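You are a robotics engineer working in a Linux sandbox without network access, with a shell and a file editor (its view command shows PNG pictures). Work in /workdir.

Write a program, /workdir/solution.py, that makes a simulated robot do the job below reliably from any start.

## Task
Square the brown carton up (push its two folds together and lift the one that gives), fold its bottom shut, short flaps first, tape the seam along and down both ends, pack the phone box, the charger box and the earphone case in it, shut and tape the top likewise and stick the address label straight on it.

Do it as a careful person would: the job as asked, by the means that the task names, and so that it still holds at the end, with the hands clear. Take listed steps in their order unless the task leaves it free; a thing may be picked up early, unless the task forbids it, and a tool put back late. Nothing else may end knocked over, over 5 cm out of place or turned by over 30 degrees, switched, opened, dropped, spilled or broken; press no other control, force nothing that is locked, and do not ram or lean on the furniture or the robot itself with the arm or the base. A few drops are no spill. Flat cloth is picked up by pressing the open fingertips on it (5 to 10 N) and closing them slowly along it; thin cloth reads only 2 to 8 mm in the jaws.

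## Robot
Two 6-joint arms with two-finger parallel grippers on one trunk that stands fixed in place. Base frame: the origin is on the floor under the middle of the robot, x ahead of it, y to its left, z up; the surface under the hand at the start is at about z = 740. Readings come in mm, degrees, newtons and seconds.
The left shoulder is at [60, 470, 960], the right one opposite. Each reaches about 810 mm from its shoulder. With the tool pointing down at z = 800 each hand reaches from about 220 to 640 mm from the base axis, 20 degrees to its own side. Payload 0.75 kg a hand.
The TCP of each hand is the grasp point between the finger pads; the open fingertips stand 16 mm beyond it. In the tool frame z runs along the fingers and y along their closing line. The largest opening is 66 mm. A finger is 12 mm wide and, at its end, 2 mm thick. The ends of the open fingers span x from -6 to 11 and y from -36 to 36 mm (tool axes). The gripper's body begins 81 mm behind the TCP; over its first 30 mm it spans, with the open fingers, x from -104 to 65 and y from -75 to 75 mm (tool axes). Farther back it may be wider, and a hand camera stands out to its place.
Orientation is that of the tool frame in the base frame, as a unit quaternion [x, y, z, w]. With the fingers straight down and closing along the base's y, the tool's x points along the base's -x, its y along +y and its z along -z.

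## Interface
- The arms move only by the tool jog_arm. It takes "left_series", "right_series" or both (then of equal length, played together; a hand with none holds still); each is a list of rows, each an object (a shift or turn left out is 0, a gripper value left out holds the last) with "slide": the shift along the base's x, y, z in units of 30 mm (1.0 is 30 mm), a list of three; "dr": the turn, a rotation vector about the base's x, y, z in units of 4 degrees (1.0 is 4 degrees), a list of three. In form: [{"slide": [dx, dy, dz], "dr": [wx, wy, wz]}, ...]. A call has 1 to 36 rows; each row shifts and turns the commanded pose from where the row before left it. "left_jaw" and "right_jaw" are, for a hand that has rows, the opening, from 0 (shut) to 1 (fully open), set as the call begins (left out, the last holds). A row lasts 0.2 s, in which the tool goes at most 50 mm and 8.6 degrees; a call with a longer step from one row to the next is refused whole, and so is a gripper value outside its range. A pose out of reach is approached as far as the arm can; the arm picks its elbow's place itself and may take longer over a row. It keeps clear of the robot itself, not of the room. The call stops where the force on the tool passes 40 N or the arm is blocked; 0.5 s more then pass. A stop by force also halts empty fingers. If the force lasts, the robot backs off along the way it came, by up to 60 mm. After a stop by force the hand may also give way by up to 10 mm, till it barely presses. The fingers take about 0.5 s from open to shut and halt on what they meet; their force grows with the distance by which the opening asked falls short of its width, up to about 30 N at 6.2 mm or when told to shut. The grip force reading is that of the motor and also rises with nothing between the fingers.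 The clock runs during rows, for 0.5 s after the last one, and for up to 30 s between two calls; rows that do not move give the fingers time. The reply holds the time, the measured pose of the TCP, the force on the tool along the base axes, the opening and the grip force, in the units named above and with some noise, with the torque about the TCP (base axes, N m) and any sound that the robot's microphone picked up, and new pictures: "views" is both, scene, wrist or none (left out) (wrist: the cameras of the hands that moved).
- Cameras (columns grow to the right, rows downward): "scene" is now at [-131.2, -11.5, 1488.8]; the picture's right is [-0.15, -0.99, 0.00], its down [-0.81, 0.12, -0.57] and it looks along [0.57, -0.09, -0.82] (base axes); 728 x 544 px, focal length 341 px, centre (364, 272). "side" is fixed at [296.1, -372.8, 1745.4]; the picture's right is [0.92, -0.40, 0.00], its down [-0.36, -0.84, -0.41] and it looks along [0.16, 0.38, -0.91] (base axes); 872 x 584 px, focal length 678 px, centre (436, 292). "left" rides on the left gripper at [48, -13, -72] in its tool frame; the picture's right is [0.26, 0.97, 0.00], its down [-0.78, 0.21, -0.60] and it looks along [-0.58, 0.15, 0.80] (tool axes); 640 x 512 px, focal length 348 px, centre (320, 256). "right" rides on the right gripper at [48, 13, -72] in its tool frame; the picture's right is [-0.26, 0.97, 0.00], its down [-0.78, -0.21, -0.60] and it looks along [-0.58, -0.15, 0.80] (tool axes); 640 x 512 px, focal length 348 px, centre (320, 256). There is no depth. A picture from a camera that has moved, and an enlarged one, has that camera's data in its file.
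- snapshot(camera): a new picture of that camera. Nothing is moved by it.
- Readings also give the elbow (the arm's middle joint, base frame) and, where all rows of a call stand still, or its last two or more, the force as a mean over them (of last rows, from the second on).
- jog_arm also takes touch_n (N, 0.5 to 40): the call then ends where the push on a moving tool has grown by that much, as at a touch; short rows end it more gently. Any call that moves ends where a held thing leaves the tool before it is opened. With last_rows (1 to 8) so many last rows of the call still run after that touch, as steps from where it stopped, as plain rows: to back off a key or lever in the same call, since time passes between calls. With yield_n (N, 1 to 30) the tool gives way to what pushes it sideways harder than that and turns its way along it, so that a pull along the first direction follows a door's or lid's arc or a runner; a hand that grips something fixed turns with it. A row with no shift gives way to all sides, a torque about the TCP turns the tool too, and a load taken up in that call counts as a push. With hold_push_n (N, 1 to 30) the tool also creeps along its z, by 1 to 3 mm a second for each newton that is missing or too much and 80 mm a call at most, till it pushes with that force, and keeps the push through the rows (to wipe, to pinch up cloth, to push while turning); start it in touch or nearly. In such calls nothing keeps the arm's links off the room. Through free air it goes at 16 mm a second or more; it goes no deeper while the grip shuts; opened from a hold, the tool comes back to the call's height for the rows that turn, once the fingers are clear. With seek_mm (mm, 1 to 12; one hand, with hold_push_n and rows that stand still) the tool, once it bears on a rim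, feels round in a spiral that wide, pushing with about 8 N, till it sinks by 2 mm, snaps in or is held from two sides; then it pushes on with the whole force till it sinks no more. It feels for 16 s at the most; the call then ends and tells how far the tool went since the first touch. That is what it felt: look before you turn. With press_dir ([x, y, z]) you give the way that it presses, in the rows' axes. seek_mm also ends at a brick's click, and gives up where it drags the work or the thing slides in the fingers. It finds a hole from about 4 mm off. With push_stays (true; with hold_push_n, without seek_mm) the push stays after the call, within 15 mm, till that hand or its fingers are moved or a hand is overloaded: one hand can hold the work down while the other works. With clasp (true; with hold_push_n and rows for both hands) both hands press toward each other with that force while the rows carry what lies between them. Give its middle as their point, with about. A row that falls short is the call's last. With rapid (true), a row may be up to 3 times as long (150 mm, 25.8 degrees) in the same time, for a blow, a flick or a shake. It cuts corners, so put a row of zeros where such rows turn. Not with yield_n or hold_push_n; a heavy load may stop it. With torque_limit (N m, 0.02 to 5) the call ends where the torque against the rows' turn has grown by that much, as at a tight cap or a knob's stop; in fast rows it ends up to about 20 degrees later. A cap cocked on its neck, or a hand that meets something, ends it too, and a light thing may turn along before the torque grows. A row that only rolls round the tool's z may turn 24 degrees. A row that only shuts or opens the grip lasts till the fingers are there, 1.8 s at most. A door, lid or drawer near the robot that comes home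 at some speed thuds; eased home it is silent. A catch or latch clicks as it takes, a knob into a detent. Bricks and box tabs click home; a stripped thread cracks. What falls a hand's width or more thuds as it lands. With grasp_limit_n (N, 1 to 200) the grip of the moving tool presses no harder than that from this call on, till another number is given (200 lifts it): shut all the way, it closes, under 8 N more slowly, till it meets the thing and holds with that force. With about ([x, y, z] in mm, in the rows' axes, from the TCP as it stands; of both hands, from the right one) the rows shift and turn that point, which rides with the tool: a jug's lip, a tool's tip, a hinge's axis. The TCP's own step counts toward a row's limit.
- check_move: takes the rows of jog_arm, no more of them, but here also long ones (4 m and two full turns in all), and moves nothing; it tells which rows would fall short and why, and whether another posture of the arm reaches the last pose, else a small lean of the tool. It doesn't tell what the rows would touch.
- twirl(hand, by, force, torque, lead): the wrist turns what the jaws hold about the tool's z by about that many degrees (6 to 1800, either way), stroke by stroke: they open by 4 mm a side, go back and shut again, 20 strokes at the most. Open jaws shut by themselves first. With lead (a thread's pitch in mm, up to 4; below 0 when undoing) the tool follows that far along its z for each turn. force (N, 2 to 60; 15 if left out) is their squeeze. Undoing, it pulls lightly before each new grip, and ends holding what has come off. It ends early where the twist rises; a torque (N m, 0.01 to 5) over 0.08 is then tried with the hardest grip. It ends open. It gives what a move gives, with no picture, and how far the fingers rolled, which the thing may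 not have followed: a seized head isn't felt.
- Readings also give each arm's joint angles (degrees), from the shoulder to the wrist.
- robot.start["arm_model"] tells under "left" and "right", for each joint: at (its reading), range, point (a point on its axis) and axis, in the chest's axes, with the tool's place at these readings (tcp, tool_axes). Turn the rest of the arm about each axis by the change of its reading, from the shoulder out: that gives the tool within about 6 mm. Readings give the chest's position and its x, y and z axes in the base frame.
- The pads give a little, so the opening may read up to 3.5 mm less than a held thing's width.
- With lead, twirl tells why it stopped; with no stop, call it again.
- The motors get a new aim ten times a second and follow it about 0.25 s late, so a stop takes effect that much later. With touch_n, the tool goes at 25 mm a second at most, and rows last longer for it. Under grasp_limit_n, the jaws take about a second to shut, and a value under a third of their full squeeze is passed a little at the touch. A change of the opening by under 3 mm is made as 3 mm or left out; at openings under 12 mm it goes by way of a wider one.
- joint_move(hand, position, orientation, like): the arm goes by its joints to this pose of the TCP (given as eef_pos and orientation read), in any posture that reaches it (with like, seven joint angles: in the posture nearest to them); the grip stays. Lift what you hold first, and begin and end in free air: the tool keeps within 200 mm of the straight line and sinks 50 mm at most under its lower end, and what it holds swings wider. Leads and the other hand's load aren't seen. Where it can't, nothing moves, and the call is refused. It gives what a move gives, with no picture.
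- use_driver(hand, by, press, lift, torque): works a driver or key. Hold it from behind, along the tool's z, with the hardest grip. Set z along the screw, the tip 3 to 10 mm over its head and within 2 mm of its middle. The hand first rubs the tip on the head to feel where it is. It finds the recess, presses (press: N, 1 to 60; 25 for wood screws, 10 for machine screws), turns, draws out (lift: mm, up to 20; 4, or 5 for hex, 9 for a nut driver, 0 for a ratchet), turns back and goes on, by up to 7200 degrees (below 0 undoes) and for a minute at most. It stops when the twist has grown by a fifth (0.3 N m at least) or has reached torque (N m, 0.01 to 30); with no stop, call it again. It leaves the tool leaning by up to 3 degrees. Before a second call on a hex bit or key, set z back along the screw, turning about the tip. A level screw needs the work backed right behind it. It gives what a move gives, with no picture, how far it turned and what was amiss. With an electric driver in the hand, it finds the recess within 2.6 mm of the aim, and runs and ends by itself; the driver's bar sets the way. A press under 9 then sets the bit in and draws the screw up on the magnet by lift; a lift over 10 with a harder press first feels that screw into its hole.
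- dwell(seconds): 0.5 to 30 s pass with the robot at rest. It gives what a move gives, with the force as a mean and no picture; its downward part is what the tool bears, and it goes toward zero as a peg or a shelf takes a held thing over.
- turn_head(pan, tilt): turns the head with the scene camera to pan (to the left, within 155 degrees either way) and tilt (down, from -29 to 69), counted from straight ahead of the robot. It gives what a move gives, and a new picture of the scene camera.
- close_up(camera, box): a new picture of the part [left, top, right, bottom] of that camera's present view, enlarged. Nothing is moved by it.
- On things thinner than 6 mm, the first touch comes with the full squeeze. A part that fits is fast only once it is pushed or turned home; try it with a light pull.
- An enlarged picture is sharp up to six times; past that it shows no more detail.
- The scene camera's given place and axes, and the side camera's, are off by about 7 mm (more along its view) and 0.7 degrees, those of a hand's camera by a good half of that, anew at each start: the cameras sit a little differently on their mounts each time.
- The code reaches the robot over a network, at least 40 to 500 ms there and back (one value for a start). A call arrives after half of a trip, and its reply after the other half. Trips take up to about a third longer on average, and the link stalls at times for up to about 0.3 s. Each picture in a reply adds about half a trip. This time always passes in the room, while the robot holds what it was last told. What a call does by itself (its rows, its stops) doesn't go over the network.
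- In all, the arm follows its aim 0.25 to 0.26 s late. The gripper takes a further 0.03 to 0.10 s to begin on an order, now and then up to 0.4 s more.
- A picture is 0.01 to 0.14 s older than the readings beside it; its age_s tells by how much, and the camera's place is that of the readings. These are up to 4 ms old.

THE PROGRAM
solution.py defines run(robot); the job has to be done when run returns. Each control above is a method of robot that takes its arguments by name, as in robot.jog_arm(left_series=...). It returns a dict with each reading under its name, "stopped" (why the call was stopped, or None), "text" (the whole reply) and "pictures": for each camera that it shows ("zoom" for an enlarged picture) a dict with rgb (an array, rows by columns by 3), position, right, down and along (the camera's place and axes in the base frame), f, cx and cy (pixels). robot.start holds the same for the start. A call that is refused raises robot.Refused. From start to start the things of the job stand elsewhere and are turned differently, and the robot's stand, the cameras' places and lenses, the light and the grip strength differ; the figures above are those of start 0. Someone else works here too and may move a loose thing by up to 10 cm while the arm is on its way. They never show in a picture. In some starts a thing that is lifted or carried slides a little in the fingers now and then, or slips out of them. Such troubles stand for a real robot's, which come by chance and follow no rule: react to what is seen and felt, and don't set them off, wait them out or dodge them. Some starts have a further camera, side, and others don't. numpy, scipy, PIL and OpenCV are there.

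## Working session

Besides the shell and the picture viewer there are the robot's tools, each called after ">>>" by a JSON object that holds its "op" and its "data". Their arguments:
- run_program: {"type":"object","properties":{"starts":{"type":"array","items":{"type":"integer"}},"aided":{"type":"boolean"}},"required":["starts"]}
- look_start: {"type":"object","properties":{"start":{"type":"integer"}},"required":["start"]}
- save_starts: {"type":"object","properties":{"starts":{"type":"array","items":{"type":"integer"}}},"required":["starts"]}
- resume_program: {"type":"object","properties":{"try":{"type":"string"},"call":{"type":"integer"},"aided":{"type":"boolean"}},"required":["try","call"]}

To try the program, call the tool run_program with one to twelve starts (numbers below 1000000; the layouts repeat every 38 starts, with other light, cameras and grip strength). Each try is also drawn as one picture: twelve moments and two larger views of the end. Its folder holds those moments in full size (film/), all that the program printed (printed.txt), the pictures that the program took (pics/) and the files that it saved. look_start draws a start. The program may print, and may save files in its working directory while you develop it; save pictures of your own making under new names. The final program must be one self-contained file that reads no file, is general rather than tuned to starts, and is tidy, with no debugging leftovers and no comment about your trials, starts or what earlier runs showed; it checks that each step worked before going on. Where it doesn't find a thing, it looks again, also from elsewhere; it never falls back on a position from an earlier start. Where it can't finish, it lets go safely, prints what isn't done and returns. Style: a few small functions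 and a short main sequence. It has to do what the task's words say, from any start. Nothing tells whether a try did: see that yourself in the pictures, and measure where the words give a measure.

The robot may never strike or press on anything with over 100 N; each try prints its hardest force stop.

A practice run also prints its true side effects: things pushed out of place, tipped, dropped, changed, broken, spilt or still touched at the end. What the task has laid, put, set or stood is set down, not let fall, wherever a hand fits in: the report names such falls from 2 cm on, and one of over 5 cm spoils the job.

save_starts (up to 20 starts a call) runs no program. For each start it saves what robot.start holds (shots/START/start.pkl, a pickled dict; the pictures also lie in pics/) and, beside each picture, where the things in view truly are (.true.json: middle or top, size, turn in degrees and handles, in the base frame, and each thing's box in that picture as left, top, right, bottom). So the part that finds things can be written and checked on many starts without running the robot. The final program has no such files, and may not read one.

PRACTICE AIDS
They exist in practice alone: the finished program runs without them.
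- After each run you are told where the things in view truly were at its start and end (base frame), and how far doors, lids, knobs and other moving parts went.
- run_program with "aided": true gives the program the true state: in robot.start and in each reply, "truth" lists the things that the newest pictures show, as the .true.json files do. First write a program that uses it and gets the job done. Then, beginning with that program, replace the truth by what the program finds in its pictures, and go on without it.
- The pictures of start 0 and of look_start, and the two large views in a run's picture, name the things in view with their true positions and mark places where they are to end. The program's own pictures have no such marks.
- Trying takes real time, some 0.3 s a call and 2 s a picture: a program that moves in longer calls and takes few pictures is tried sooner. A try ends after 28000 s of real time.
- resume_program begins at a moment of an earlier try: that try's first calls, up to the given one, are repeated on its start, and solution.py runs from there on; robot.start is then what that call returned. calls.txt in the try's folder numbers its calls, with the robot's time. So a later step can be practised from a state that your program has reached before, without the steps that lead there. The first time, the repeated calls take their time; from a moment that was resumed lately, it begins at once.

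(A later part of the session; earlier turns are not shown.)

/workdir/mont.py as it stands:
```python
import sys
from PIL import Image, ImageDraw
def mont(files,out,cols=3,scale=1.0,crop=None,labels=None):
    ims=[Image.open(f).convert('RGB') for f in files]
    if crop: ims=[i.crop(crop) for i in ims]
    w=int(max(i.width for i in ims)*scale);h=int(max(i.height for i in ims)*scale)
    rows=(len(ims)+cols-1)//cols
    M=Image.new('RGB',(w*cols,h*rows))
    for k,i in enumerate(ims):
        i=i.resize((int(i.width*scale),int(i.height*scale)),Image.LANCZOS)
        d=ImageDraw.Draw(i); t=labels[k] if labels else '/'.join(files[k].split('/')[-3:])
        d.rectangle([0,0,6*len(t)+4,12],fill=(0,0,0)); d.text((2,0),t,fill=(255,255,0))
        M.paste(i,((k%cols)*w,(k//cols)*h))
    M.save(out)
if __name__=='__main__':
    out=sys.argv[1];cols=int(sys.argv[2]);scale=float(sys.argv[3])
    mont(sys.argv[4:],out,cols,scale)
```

View /workdir/tmp/a.png

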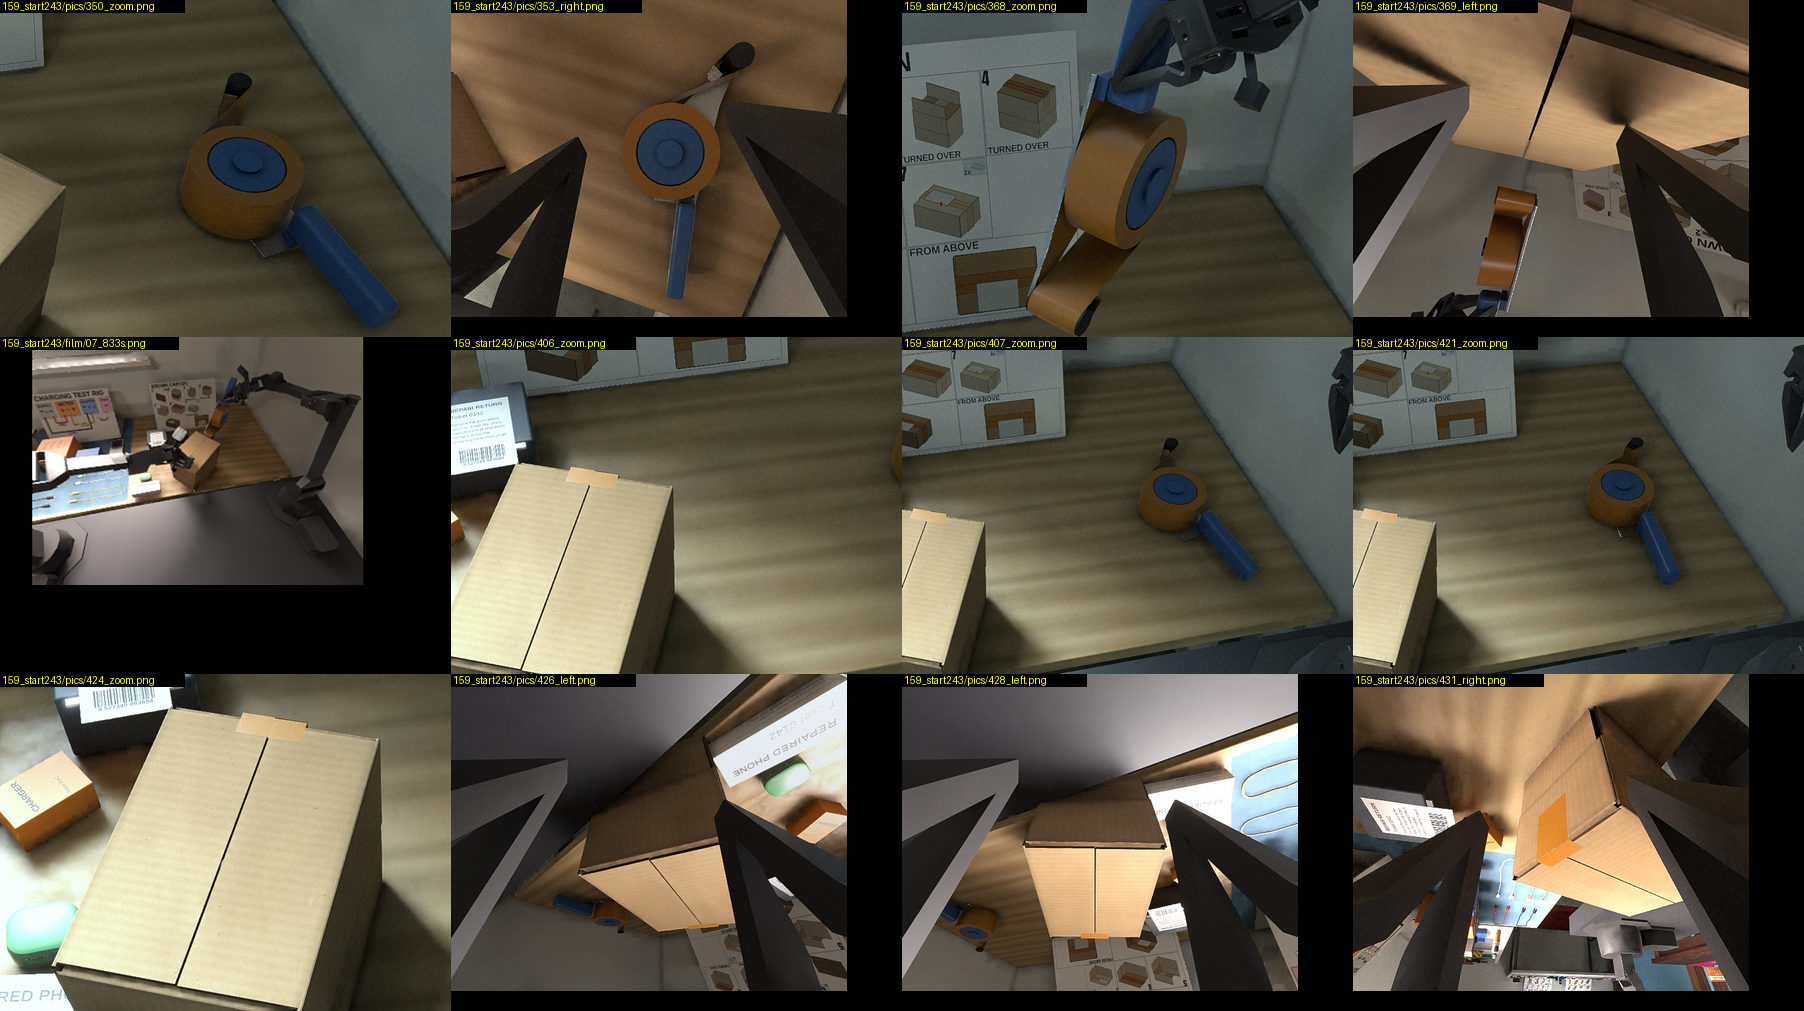

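```bash
cd /workdir && cat src/flaps.py; sed -n 33,58p x/util.py; grep -n "shift_carton" -A22 src/goods.py | sed -n 1,60p
```

```text
# ---------------------------------------------------------------- flaps

SPREAD = -30    # how the long flaps stand while the carton is packed


def hinge_of(box, side):
    """The middle of the hinge of the flap on one side (degrees from the seam), and the way that its wall faces."""
    square, skewed = turn(Z, side) @ box.along, turn(Z, side + box.skew) @ box.along
    if side % 180:
        return box.top + skewed * (SHORT + CARD) / 2, square
    return box.top + square * (LONG + CARD) / 2 - 4 * Z, skewed


def with_flaps(box, angle, *sides):
    return box._replace(flaps=tuple(angle if 90 * i in sides else flap for i, flap in enumerate(box.flaps)))


def moved_to(box, spot, part=1.0):
    """The carton this part of the way to a spot, and to having its seam run as it should."""
    return box._replace(top=box.top + at_height(spot - box.top, 0) * part,
                        along=turn(Z, wrap(yaw_of(SEAM) - yaw_of(box.along)) * part) @ box.along)


def pinching(box, side, angle, radius, shift, R):
    """A hand round a flap that is folded in by angle; it is shifted along the hinge, and lies as R at the upright flap."""
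    hinge, outward = hinge_of(box, side)
    tilt = turn(cross(outward, Z), angle)
    return Pose(hinge + shift + tilt @ Z * radius, tilt @ R)


def on_flap(box, side, angle, radius, R, gap=0.0, moment=0.0):
    """Fingertips on the outside of a flap that is folded in by angle, bearing on it with this moment."""
    hinge, outward = hinge_of(box, side)
    normal = Z * sin(angle) + outward * cos(angle)
    clear = CARD / 2 + 6 * abs(R[:, 0] @ normal) + gap
    return Pose(hinge + (Z * cos(angle) - outward * sin(angle)) * radius + normal * clear, R, -normal * moment / radius)


def flap_grip(rig, box, side, angle, radius=44):
    """A hand round the flap on one side, as {arm: pose}."""
    arm, way, shift, lean = (rig.left, 0, 72, 38) if side % 180 else (rig.right, 90 + box.skew, -33, 25)
    toward = turn(Z, way) @ box.along
    return {arm: pinching(box, side, angle, radius, toward * shift, leaning(toward, lean, x=toward))}


def bend_flap(rig, box, goal, side, bend):
    """Pinches a flap, draws the carton to its goal, bends the flap in and lets it spring back.

    A fresh crease is so stiff that a push would only skew or shift the carton.
    """
    start = box.flaps[side // 90]
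    (arm, above), = flap_grip(rig, box, side, start, 115).items()
    rig.swing({arm: above}, jaws={arm: 60})
    rig.reach(flap_grip(rig, box, side, start), speed=15)
    rig.grip(arm, 0)
    rig.move(in_step([flap_grip(rig, goal, side, angle) for angle in np.linspace(start, bend, 5)]), speed=12, rest=3); flaps(rig,'bent',arm.width)
    rig.move(flap_grip(rig, goal, side, bend / 2), speed=15)
    rig.grip(arm, 30)
    rig.move(in_step([flap_grip(rig, goal, side, bend / 2, 100), flap_grip(rig, goal, side, 15, 125)]))


def break_creases(rig, spot, *sides):
    """Bends these flaps in till they stay a little that way, and brings the carton to its spot."""
    for side in sides:
        for _ in range(3):
            box, bend = rig.scene.box, 50 if side % 180 else 58
            if box.flaps[side // 90] > 13:
                break
            bend_flap(rig, box, moved_to(box, spot), side, bend)
            find_box(rig, with_flaps(moved_to(box, spot), bend / 2, side), side)
        else:
            raise Trouble('a flap does not bend')


def on_short_flap(box, arm, angle, radius, twist=0.0, **bearing):
    R = leaning(box.along * arm.side, ramp(angle, 60, 19 + 5 * arm.side, 135, 14, 160, 4), x=turn(Z, twist) @ box.along)
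    return on_flap(box._replace(skew=0), 90 - 90 * arm.side, angle, radius, R, **bearing)


def push_short_flaps(rig, box, depths):
    """Folds both short flaps in at once with open fingers, then creases them to these angles, so that they stay down."""
    def hands(angle, radius, **bearing):
        return {arm: on_short_flap(box, arm, min(angle, depth), radius, **bearing) for arm, depth in zip(rig.arms, depths)}

    def creasing(angle, **bearing):
        return hands(angle, 32, twist=-28, **bearing)       # twisted, the hands fit between the long flaps

    rig.swing({arm: arm.raised(pose, 45) for arm, pose in hands(0, 55, gap=15).items()}, jaws={rig.left: 66, rig.right: 66})
    rig.reach(hands(0, 55, gap=15))
    rig.move(in_step([hands(angle, 55, moment=3.2 * (angle - 15)) for angle in (15, 40, 65, 90)]), speed=12, rest=2); flaps(rig,'level')
    rig.move(in_step([hands(65, 55), hands(40, 55, gap=6)]), speed=15)
    rig.reach(creasing(40, gap=6), jaws={rig.left: 0, rig.right: 0}, rest=2)
    angles = (65, 90, 115, 135, max(depths))
    rig.move(in_step([creasing(angle, moment=min(3.2 * (angle - 40), 200)) for angle in angles]), speed=12); flaps(rig,'deep')
    rig.wait(25)
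    rig.move(in_step([creasing(135), creasing(110), creasing(70), creasing(45, gap=30)]), speed=15)


def fold_short_flaps(rig, spot, rests, depths):
    """A crease springs back to six tenths of its deepest bend; the short flaps must rest low, or the long ones jam on them."""
    def lacking():
        return np.subtract(rests, rig.scene.box.flaps[::2])

    for _ in range(4):
        if lacking().max() < 0:
            break
        break_creases(rig, spot, *SHORT_SIDES)
        push_short_flaps(rig, rig.scene.box, depths)
        find_box(rig, with_flaps(rig.scene.box._replace(skew=0), 92, *SHORT_SIDES), *SHORT_SIDES)
        depths = depths + np.clip(lacking() / 0.6 + 4, -10, 10)
    if lacking().max() > 4:
        raise Trouble('the short flaps do not stay down')


def on_long_flap(box, arm, angle, gap=0.0, moment=0.0):
    """Shut fingers on the long flap of this hand."""
    toward = unit(cross(box.along, Z) + box.along) * arm.side
    radius = ramp(angle, 30, 52, 54, 63, 70, 63, 90, 54)
    return on_flap(box, 180 + 90 * arm.side, angle, radius, leaning(toward, 55, x=toward), gap, moment)


def push_long_flaps(rig, *arms):
    """Folds in the long flaps of these hands against the spring of their creases, and leaves the hands pressing on them."""
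    box = rig.scene.box
    rests = {arm: box.flaps[2 + arm.side] for arm in arms}

    def hands(angle, gap=0.0):
        return {arm: on_long_flap(box, arm, angle, gap, np.clip(10 * (angle - rest), 0, 320)) for arm, rest in rests.items()}

    start = min(rests.values())
    rig.swing(hands(start - 25, 35), jaws={arm: 0 for arm in arms})
    rig.reach(hands(start - 15, 10)); flaps(rig,'before')
    rig.move(in_step([hands(angle) for angle in np.linspace(start, 90, 10)[1:]]), speed=12); flaps(rig,90)
    rig.move({arm: arm.target._replace(force=-11 * Z) for arm in arms}, rest=2); flaps(rig,'pressed')
    if max(abs(arm.lag()[2]) for arm in arms) > 14:
        raise Trouble('a long flap does not go down under the fingers')
    rig.wait(10)


def across_seam(box):
    """The left hand's open fingers on both long flaps."""
    return Pose(box.top + box.along * 58 + 6 * Z, leaning(box.along, 45, x=box.along))


def press_on(rig, pose, opening):
    """Takes the left hand off where it is, and holds the flaps down with it at this pose."""
    left = rig.left
    rig.move({left: [shifted(left.target, ZERO), shifted(left.target, 30 * Z)]}, speed=15)
    rig.swing({left: shifted(pose, 75 * Z)}, jaws={left: opening})
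    rig.reach({left: shifted(pose, 60 * Z)})
    rig.move({left: [shifted(pose, ZERO, -4 * Z), shifted(pose, ZERO, -14 * Z)]}, speed=10)


def hold_shut(rig):
    """Lets the left hand take both long flaps over, which frees the right one."""
    (left, right), box = rig.arms, find_box(rig, rig.scene.box._replace(flaps=SHUT), *LONG_SIDES)
    if left.busy:
        rig.move({left: [on_long_flap(box, left, angle, gap) for angle, gap in ((70, 0), (50, 5), (55, 25))]}, speed=15)
    press_on(rig, across_seam(box), 66); flaps(rig,'across')
    if right.busy:
        rig.move({right: [on_long_flap(box, right, 90), on_long_flap(box, right, 70, 70)]})
    if min(find_box(rig, box._replace(flaps=SHUT), *LONG_SIDES).flaps[1::2]) < 76:
        raise Trouble('the long flaps do not shut')


def fold_bottom(rig):
    spot = work_spot(rig.scene)
    fold_short_flaps(rig, spot, (91, 91), (160, 160))
    break_creases(rig, spot, 270, 90)
    push_long_flaps(rig, *rig.arms)


def on_end_wall(box, height, force=0.0):
    """The right hand's shut fingers across the end wall's edge, where their tips hold the short flap down."""
    near = cross(Z, box.along)
    toward = unit(0.4 * near - box.along)
    return Pose(hinge_of(box, 180)[0] + box.along * 26 + near * 22 + Z * (height - 4), leaning(toward, 52, x=toward), -force * Z)


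def fold_top(rig):
    """The long flaps go in one by one: the goods leave the right short flap too high for them unless it is held down."""
    left, right = rig.arms
    fold_short_flaps(rig, work_spot(rig.scene), (91, 58), (160, 130))
    box = rig.scene.box
    rig.swing({right: on_end_wall(box, 70)}, jaws={right: 0})
    rig.reach({right: on_end_wall(box, 30)})
    rig.move({right: [on_end_wall(box, 0, 3), on_end_wall(box, 0, 12)]}, speed=10); flaps(rig,'held')
    break_creases(rig, box.top, 270)
    push_long_flaps(rig, left)
    rig.move({right: [on_end_wall(box, 0), on_end_wall(box, 90)]})
    find_box(rig, with_flaps(rig.scene.box, 90, 270), *SIDES)
    push_long_flaps(rig, right)


def round_long_flap(box, arm, angle, radius=44, flip=1):
    """A hand round the middle of its long flap; flipped, the right one reaches it while the carton stands crosswise."""
    toward = box.along * arm.side
    return pinching(box, 180 + 90 * arm.side, angle, radius, toward * 25, leaning(toward, 25, x=box.along * flip))


def draw_to(rig, arm, box, spot, flip=1):
    """Pinches a long flap and draws the carton by it to a spot, with its seam running as it should."""
    angle = box.flaps[2 + arm.side]
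    rig.swing({arm: round_long_flap(box, arm, angle, 115, flip)}, jaws={arm: 60})
    rig.reach({arm: round_long_flap(box, arm, angle, 44, flip)}, speed=15)
    rig.grip(arm, 0)
    path = [round_long_flap(moved_to(box, spot, part), arm, angle, 44, flip) for part in np.linspace(0.1, 1, 10)]
    rig.reach({arm: path}, speed=12); flaps(rig,'drawn')


def shift_carton(rig, spot):
    """Draws the open carton to a spot with the right hand alone."""
    box, right = rig.scene.box, rig.right
    flip = -1 if box.along @ SEAM < cos(35) else 1
    draw_to(rig, right, box, spot, flip)
    rig.grip(right, 30)
    rig.move({right: round_long_flap(moved_to(box, spot), right, box.flaps[1], 125, flip)})
    find_box(rig, moved_to(box, spot))


def spread_long_flaps(rig):
    """Draws the open carton to where it is packed and bends both long flaps out, to make room for a hand."""
    def hands(angle, radius=44):
        return {arm: round_long_flap(goal, arm, angle, radius) for arm in rig.arms}

    spot = packing_spot(rig.scene)
    for _ in range(5):
        box, goal = rig.scene.box, moved_to(rig.scene.box, spot)
        if max(box.flaps[1::2]) < -15 and norm(box.top - goal.top) < 20 and box.along @ SEAM > cos(8):
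            return
        if box.along @ SEAM < cos(35):
            shift_carton(rig, spot)
            continue
        draw_to(rig, rig.right, box, spot)
        draw_to(rig, rig.left, goal, spot)
        rig.move({arm: [round_long_flap(goal, arm, angle) for angle in np.linspace(box.flaps[2 + arm.side], -62, 6)]
                  for arm in rig.arms}, speed=12, rest=10); flaps(rig,'bent')
        rig.move(hands(SPREAD), speed=15)
        rig.move(hands(SPREAD), jaws={arm: 30 for arm in rig.arms}, rest=3)
        rig.move(in_step([hands(SPREAD, 100), hands(-15, 135)]))
        find_box(rig, with_flaps(goal, SPREAD, *LONG_SIDES), *LONG_SIDES)
    raise Trouble('the long flaps do not stay spread')
    return s
def true_gun(b,G0):
    t=b.T['blue tape gun']; c=tv(t['centre']); h=tv(t['handles'][0])
    def res(w):
        G=Rotation.from_rotvec(w).as_matrix()@G0; hz=math.hypot(G[0,0],G[1,0])
        return np.r_[c+G@vec(-93.8,-16.9,0)-h,2*(math.degrees(math.acos(np.clip(G[2,2],-1,1)))-t['tilt']),2*hz*wrap(yaw_of(G[:,0])-t['yaw']),w*10]
    G=Rotation.from_rotvec(least_squares(res,np.zeros(3)).x).as_matrix()@G0
    return Pose(c+G@vec(141.5,-50.5,0)+b.gauge,G)
def gsee(b,tag,box,end=None):
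    if 'DRY' in globals() or not b.T: return
    h=b.right; g=true_gun(b,h.pose.R); c,t,w=true_box(b); B=np.c_[t,w,Z]; c=c+b.gauge; c0=b.dev.setdefault(round(box.top[2]),c)
    pr(' ',b.n,tag,'r',B.T@(g.p-at_height(c,box.top[2]+2)),'al',yaw_of((-g.R[2,0],-g.R[:,0]@t)),'lag',B.T@h.lag(),'box',(B.T@(c-c0))[:2],' '.join(b.dev.pop('news',[])))
def fsee(b,tag):
    if 'DRY' in globals() or not b.T: return
    c=b.T['brown carton']; pr(' ',b.n,tag,tv(c['centre']),c['yaw'],c['tilt'],*[x for a in b.arms for x in (a.name[0],a.lag(),b.F(a),a.width)])
def psee(b,tag,name,box,arm):
    if 'DRY' in globals() or not b.T: return
    g=b.T[name]; c,t,w=true_box(b); B=np.c_[t,-w,Z]
    pr(' ',b.n,tag,name[:5],B.T@(tv(g['centre'])-c+TABLE*Z),'tilt',g['tilt'],'box',(B.T@(c+b.gauge-box.top))[:2],true_flaps(b),'lag',B.T@arm.lag(),arm.width)
def lsee(b,tag):
    if 'DRY' in globals() or not b.T: return
    t=b.T['address label']; L=b.left; c,a,w=true_box(b); B=np.c_[a,w,Z]
    pr(' ',b.n,tag,B.T@(tv(t['centre'])-c+TABLE*Z),'yaw',wrap(t['yaw']+90-yaw_of(a),180),'tilt',t['tilt'],t['foot_top_z'],'lag',L.lag(),L.width,*b.dev.pop('news',[]))
    b.zoom(L.pose.p,130)
def hsee(b,tag):
    if 'DRY' in globals() or not b.T: return
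255:            shift_carton(rig, packing_spot(scene) - 110 * Y)
256-            clear_the_way(rig, [packing_zone(scene)])
257-    raise Trouble(f'the {name} cannot be picked up')
```

```bash
cd /workdir && grep -n "\[-126" runs/152_start204/log.txt | cut -c1-200 | head -30; for d in runs/159_start*; do python3 - $d <<'E'
import sys,re
L=[l.split() for l in open(sys.argv[1]+'/calls.txt')]
L=[(int(l[0]),float(l[1]),l[3]) for l in L if l[0].isdigit()]
out=[]
for i in range(3,len(L)-20):
    if L[i][2]=='snapshot' and L[i-1][2]=='close_up' and L[i-2][2]=='jog_arm' and 6.5<L[i-2][1]-L[i-3][1]+0<0 : pass
    if L[i][2]=='snapshot' and L[i-1][2]=='close_up' and all(l[2]=='jog_arm' for l in L[i+1:i+25]):
        out.append(' '.join(f'{L[j][1]-L[j-1][1]:.1f}' for j in range(i+1,i+18)))
for o in out: print(sys.argv[1][-3:],o)
E
done
```

```text
51:  257 [-125 -52 -46 8] r [-126 -1 -51] al -47 lag [-3 0 -4] box [0 0] rip
161:  554 [-125 -2 -35 8] r [-126 1 -21] al -28 lag [-14 3 -5] box [0 0] 
163:  556 [-125 4 -35 5] r [-126 0 -16] al -28 lag [-14 3 -5] box [0 0] 
164:  557 [-125 7 -35 5] r [-126 0 -11] al -28 lag [-14 4 -6] box [0 0] 
165:  558 [-125 10 -35 5] r [-126 0 -10] al -28 lag [-14 4 -5] box [0 0] 
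166:  559 [-125 13 -35 5] r [-126 0 -6] al -28 lag [-14 4 -7] box [0 0] 
229 6.7 1.1 1.2 1.2 2.1 2.1 1.2 1.3 1.3 1.7 1.8 1.8 1.7 2.3 4.3 1.2 1.2
230 6.2 0.8 0.9 1.6 1.9 0.8 0.8 0.9 0.8 0.8 0.9 0.8 1.5 1.6 1.5 1.4 2.2
230 6.4 0.8 0.8 0.9 1.6 1.9 0.8 0.8 0.9 0.8 0.9 1.4 1.5 1.4 1.5 2.0 4.5
232 6.5 0.9 0.8 1.1 1.7 1.9 0.8 0.9 0.9 0.8 0.9 1.0 0.8 1.5 1.5 1.5 1.5
232 6.1 0.9 0.8 0.9 1.8 1.9 0.8 0.9 0.9 0.8 0.9 0.8 0.9 1.5 1.7 1.4 1.5
233 6.1 0.8 0.9 0.8 1.6 1.8 0.8 1.5 1.4 1.5 1.4 2.0 4.1 0.8 1.0 2.6 1.4
233 6.3 0.8 0.8 1.0 1.6 1.8 0.8 0.8 0.8 1.5 1.4 1.4 1.5 2.1 4.8 0.8 0.8
235 6.1 0.9 0.8 0.8 1.6 2.1 0.9 1.0 0.8 0.9 0.8 1.4 1.4 1.5 1.4 2.1 4.1
235 6.2 0.8 0.8 0.8 1.7 1.8 0.8 0.9 0.8 0.9 0.7 0.9 1.4 1.4 1.4 1.5 2.0
237 6.7 0.8 0.7 0.8 1.6 1.8 0.8 0.8 0.9 0.8 0.7 0.8 0.8 0.8 1.3 1.5 1.6
237 6.1 0.7 0.8 1.6 1.8 0.8 0.8 0.8 0.8 0.7 1.4 1.4 1.4 1.4 2.0 4.6 0.7
238 6.5 0.8 0.8 1.7 1.8 0.9 0.8 0.8 0.8 1.4 1.5 1.4 1.5 2.0 4.1 0.8 0.8
238 6.4 0.9 0.8 0.8 1.6 1.8 1.0 0.8 0.9 0.8 0.8 1.5 1.5 1.4 1.6 2.0 4.7
239 6.3 0.9 0.8 0.8 1.7 1.9 0.8 0.9 0.8 0.9 0.8 0.8 1.5 1.4 1.5 1.4 2.1
239 5.9 0.9 0.9 0.9 1.6 1.9 0.8 0.8 0.9 0.8 0.9 0.9 1.3 1.5 1.5 1.5 1.5
239 6.2 0.9 0.8 0.8 1.9 1.8 1.0 0.8 0.9 0.8 0.8 0.9 0.8 0.9 1.4 1.7 1.5
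239 6.3 0.8 0.9 1.0 1.9 2.0 0.9 0.8 0.9 0.8 0.8 0.9 0.8 1.0 1.4 0.9 1.6
240 6.3 1.0 0.9 0.9 1.7 2.0 0.9 0.9 1.0 0.9 0.9 1.5 1.6 1.5 1.6 2.1 3.9
240 6.3 0.9 0.9 0.9 1.8 1.9 0.9 0.9 1.0 0.9 0.9 1.6 1.5 1.6 1.5 2.1 4.6
243 6.0 0.9 0.9 0.9 1.7 2.0 0.9 0.8 1.6 1.5 1.6 1.5 2.6 4.2 0.8 2.8 1.5
243 5.4 2.5 0.9 0.9 0.9 0.9 0.9 0.9 0.9 0.9 0.9 0.9 0.9 0.9 0.9 0.9 0.9
244 6.4 1.0 1.1 0.9 1.8 1.9 1.1 0.9 1.0 0.9 1.0 0.9 0.9 1.0 1.6 1.6 1.5
244 6.3 1.0 1.0 0.9 2.0 2.0 1.0 1.0 1.0 0.9 1.0 1.0 0.9 1.1 1.0 1.5 1.7
244 6.7 1.0 1.0 0.9 1.8 1.9 1.1 1.0 1.0 0.9 1.0 1.0 0.9 1.0 1.0 0.9 1.6
246 6.8 1.0 1.0 1.8 2.0 1.2 0.9 1.1 1.0 1.0 1.0 1.0 1.6 1.6 1.8 1.7 2.2
246 6.8 1.0 1.0 1.0 1.9 2.0 1.0 1.0 1.0 1.0 1.0 1.0 1.0 1.7 1.6 1.6 1.6
```

```bash
cd /workdir; P=runs/159_start229/pics; ls $P | grep png | awk -F_ '$1>470' | tr '\n' ' '; echo; sed -n 470,560p runs/159_start229/calls.txt | tr '\n' ';' | sed 's/ s jog_arm//g'; ls runs/159_start229/film
```

```text
474_zoom.png 485_zoom.png 486_zoom.png 488_left.png 493_left.png 503_zoom.png 514_zoom.png 515_zoom.png 527_zoom.png 539_zoom.png 555_zoom.png 571_zoom.png 584_zoom.png 593_zoom.png 598_zoom.png 613_zoom.png 625_zoom.png 637_zoom.png 643_zoom.png 659_zoom.png 668_zoom.png 680_zoom.png 685_zoom.png 698_zoom.png 711_zoom.png 720_zoom.png 
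470 1250.3;471 1252.5;472 1254.5;473 1256.7;474 1261.0;475 1261.4 s close_up;476 1267.0;477 1269.0;478 1270.2;479 1271.6;480 1273.8;481 1278.8;482 1281.0;483 1282.9;484 1285.0;485 1289.0;486 1289.4 s close_up;487 1296.5;488 1297.9;489 1299.0;490 1300.1;491 1301.4;492 1305.0;493 1307.1;494 1309.7;495 1310.9;496 1312.1;497 1315.1;498 1341.0 s dwell;499 1344.0;500 1349.3;501 1349.7 s close_up;502 1357.2;503 1358.5;504 1359.7;505 1361.9;506 1365.8;507 1367.9;508 1369.1;509 1370.2;510 1371.4;511 1373.5;512 1380.9;513 1382.8;514 1385.2;515 1387.2;516 1392.3;517 1393.0 s close_up;518 1399.6;519 1401.5;520 1402.8;521 1403.9;522 1405.0;523 1407.1;524 1411.3;525 1413.2;526 1415.6;527 1417.5;528 1422.7;529 1423.0 s close_up;530 1429.8;531 1431.8;532 1434.0;533 1438.2;534 1440.2;535 1442.6;536 1444.5;537 1449.7;538 1450.1 s close_up;539 1454.1;540 1456.4;541 1459.1;542 1464.9;543 1465.3 s close_up;544 1473.0;545 1474.4;546 1475.4;547 1476.5;548 1478.7;549 1483.5;550 1485.4;551 1487.5;552 1492.0;553 1494.0;554 1496.4;555 1498.4;556 1503.5;557 1503.9 s close_up;558 1511.1;559 1513.0;560 1514.1;00_0s.png
01_43s.png
02_110s.png
03_173s.png
04_277s.png
05_405s.png
06_639s.png
07_884s.png
08_1093s.png
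09_1279s.png
10_1579s.png
11_1801s.png
```

```bash
cd /workdir && P=runs/159_start229/pics; python3 mont.py tmp/a.png 4 0.62 $P/514_zoom.png $P/527_zoom.png $P/539_zoom.png $P/555_zoom.png $P/571_zoom.png $P/584_zoom.png $P/593_zoom.png $P/598_zoom.png $P/613_zoom.png $P/625_zoom.png $P/637_zoom.png $P/720_zoom.png
```

```text
(no output)
```

View /workdir/tmp/a.png

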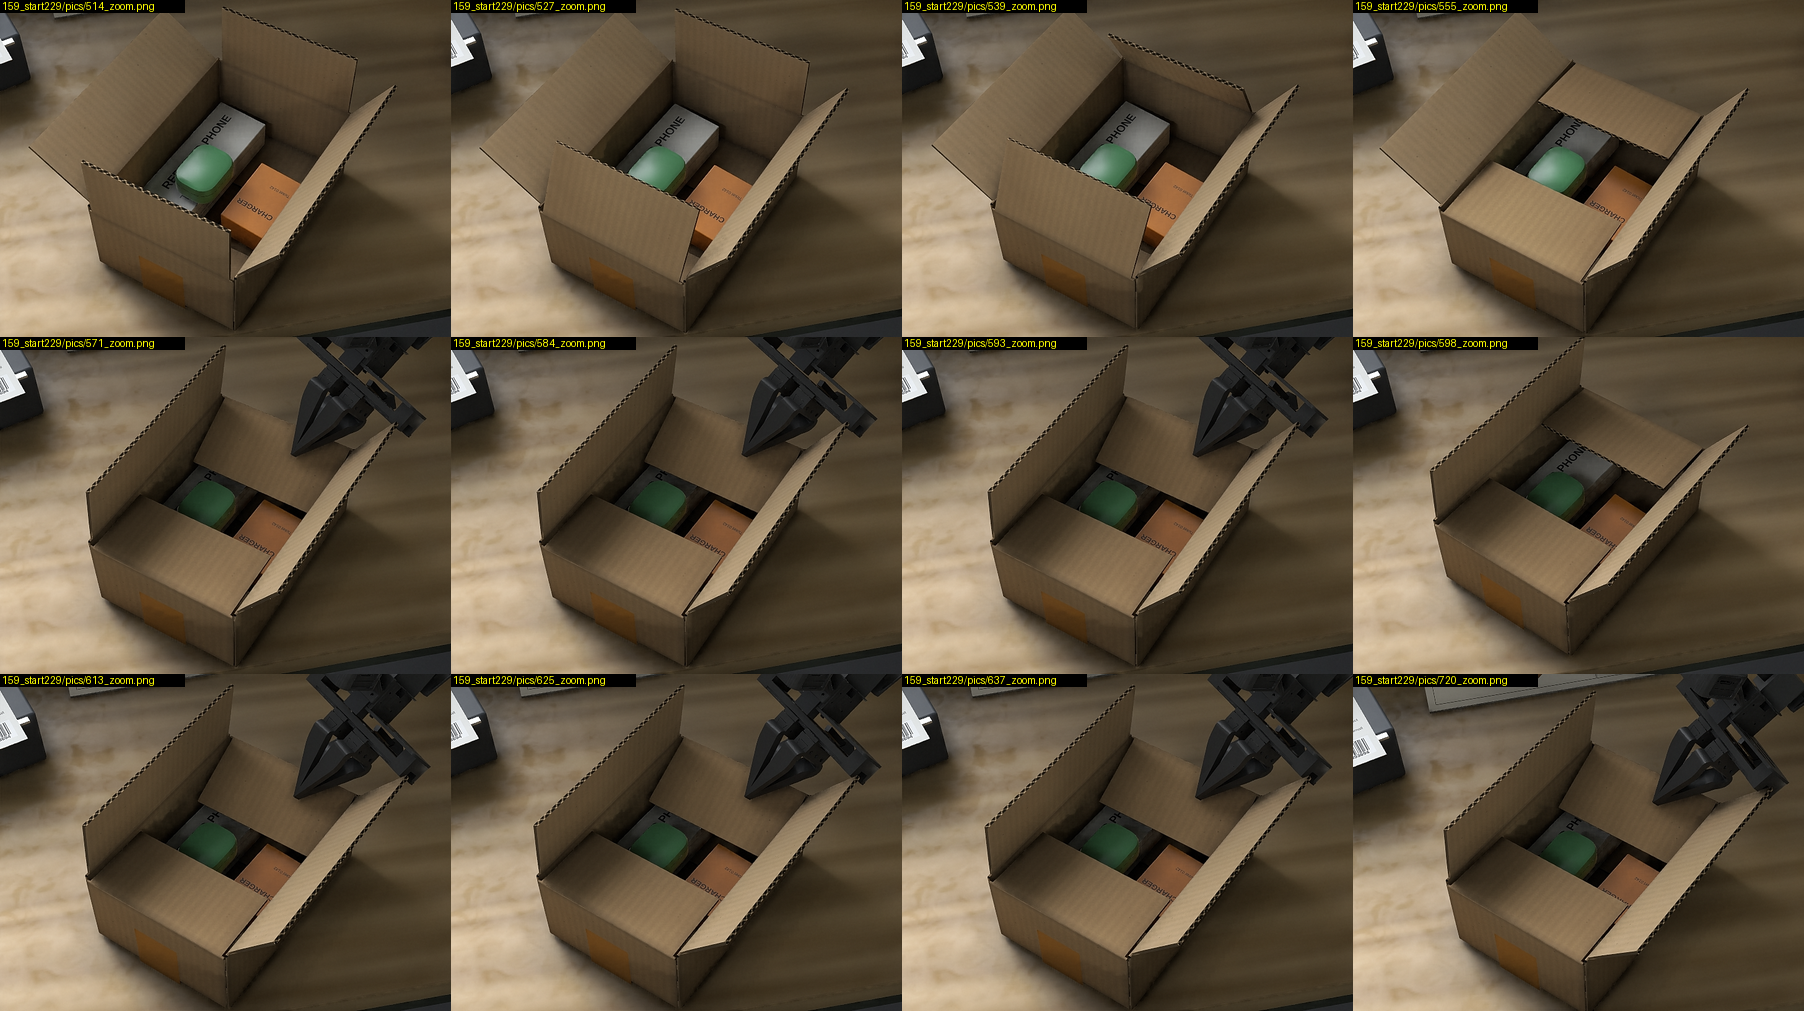

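```bash
cd /workdir && P=runs/159_start229/pics; ls $P | grep png | awk -F_ '$1>270 && $1<515' | tr '\n' ' '; echo; sed -n 265,470p runs/159_start229/calls.txt | awk '{printf "%s:%.1f%s ", $1, $2-p, ($4=="jog_arm"?"":substr($4,1,2)); p=$2}'; python3 mont.py tmp/a.png 6 0.42 $(ls $P/*.png | awk -F/ '{split($4,a,"_"); if (a[1]>=300 && a[1]<=504) print}')
```

```text
272_zoom.png 282_zoom.png 293_zoom.png 295_right.png 307_zoom.png 309_right.png 323_zoom.png 324_left.png 366_zoom.png 377_zoom.png 378_zoom.png 379_zoom.png 381_left.png 385_right.png 399_zoom.png 410_zoom.png 433_zoom.png 435_left.png 439_left.png 449_zoom.png 459_zoom.png 460_zoom.png 462_left.png 467_left.png 474_zoom.png 485_zoom.png 486_zoom.png 488_left.png 493_left.png 503_zoom.png 514_zoom.png 
265:765.5 266:0.4sn 267:5.2 268:1.3 269:1.2 270:1.1 271:1.3 272:1.6 273:1.2 274:1.9 275:2.7 276:4.0 277:8.4 278:1.9 279:0.4cl 280:0.7sn 281:6.7 282:1.1 283:1.2 284:1.2 285:2.1 286:2.1 287:1.2 288:1.3 289:1.3 290:1.7 291:1.8 292:1.8 293:1.7 294:2.3 295:4.3 296:1.2 297:1.2 298:2.9 299:1.7 300:1.9 301:1.5 302:1.6 303:1.2 304:1.1 305:1.1 306:2.0 307:1.5 308:1.7 309:1.3 310:3.1 311:1.9 312:2.2 313:4.1 314:8.4 315:3.9 316:6.2 317:1.9 318:1.6 319:7.0 320:0.4cl 321:4.8 322:1.4 323:1.2 324:1.2 325:1.5 326:2.1 327:3.8 328:1.9 329:1.6 330:3.1 331:0.4cl 332:2.6cl 333:2.1cl 334:5.3 335:0.5sn 336:5.4 337:4.9 338:0.5sn 339:5.1 340:6.8 341:1.6 342:1.3 343:1.1 344:1.1 345:2.5 346:8.7 347:7.9 348:1.9 349:4.3 350:5.2 351:0.4cl 352:6.4 353:2.0 354:1.1 355:2.1 356:5.0 357:1.1 358:1.1 359:1.9 360:1.8 361:5.9 362:0.3cl 363:5.0 364:2.0 365:1.1 366:1.1 367:2.2 368:3.0 369:4.7 370:1.9 371:1.2 372:1.2 373:1.1 374:2.1 375:3.0 376:1.1 377:1.1 378:1.1 379:6.2 380:2.5 381:1.9 382:2.3 383:4.1 384:0.5cl 385:6.9 386:0.4sn 387:3.8 388:1.1 389:1.2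 390:0.3sn 391:3.1 392:1.1 393:1.2 394:1.5 395:1.3 396:2.2 397:1.7 398:2.5 399:0.5cl 400:5.5 401:2.1 402:1.2 403:1.2 404:1.1 405:4.0 406:1.7 407:4.6 408:5.1 409:0.5cl 410:2.2cl 411:4.7 412:0.4sn 413:3.7 414:1.1 415:1.2 416:1.1 417:0.3sn 418:2.9 419:1.5 420:1.4 421:2.5 422:1.7 423:2.4 424:0.4cl 425:5.5 426:2.2 427:1.1 428:1.2 429:1.1 430:4.5 431:1.8 432:4.6 433:4.7 434:0.4cl 435:2.1cl 436:4.6 437:0.5sn 438:3.7 439:1.2 440:1.1 441:1.2 442:0.5sn 443:2.9 444:1.2 445:1.1 446:1.1 447:1.5 448:1.4 449:2.5 450:1.8 451:2.4 452:0.4cl 453:3.9 454:2.3 455:1.2 456:1.2 457:1.1 458:3.2 459:1.8 460:4.1 461:5.4 462:0.4cl 463:2.2cl 464:5.2 465:1.9 466:1.2 467:1.1 468:1.1 469:2.0 470:4.9 
```

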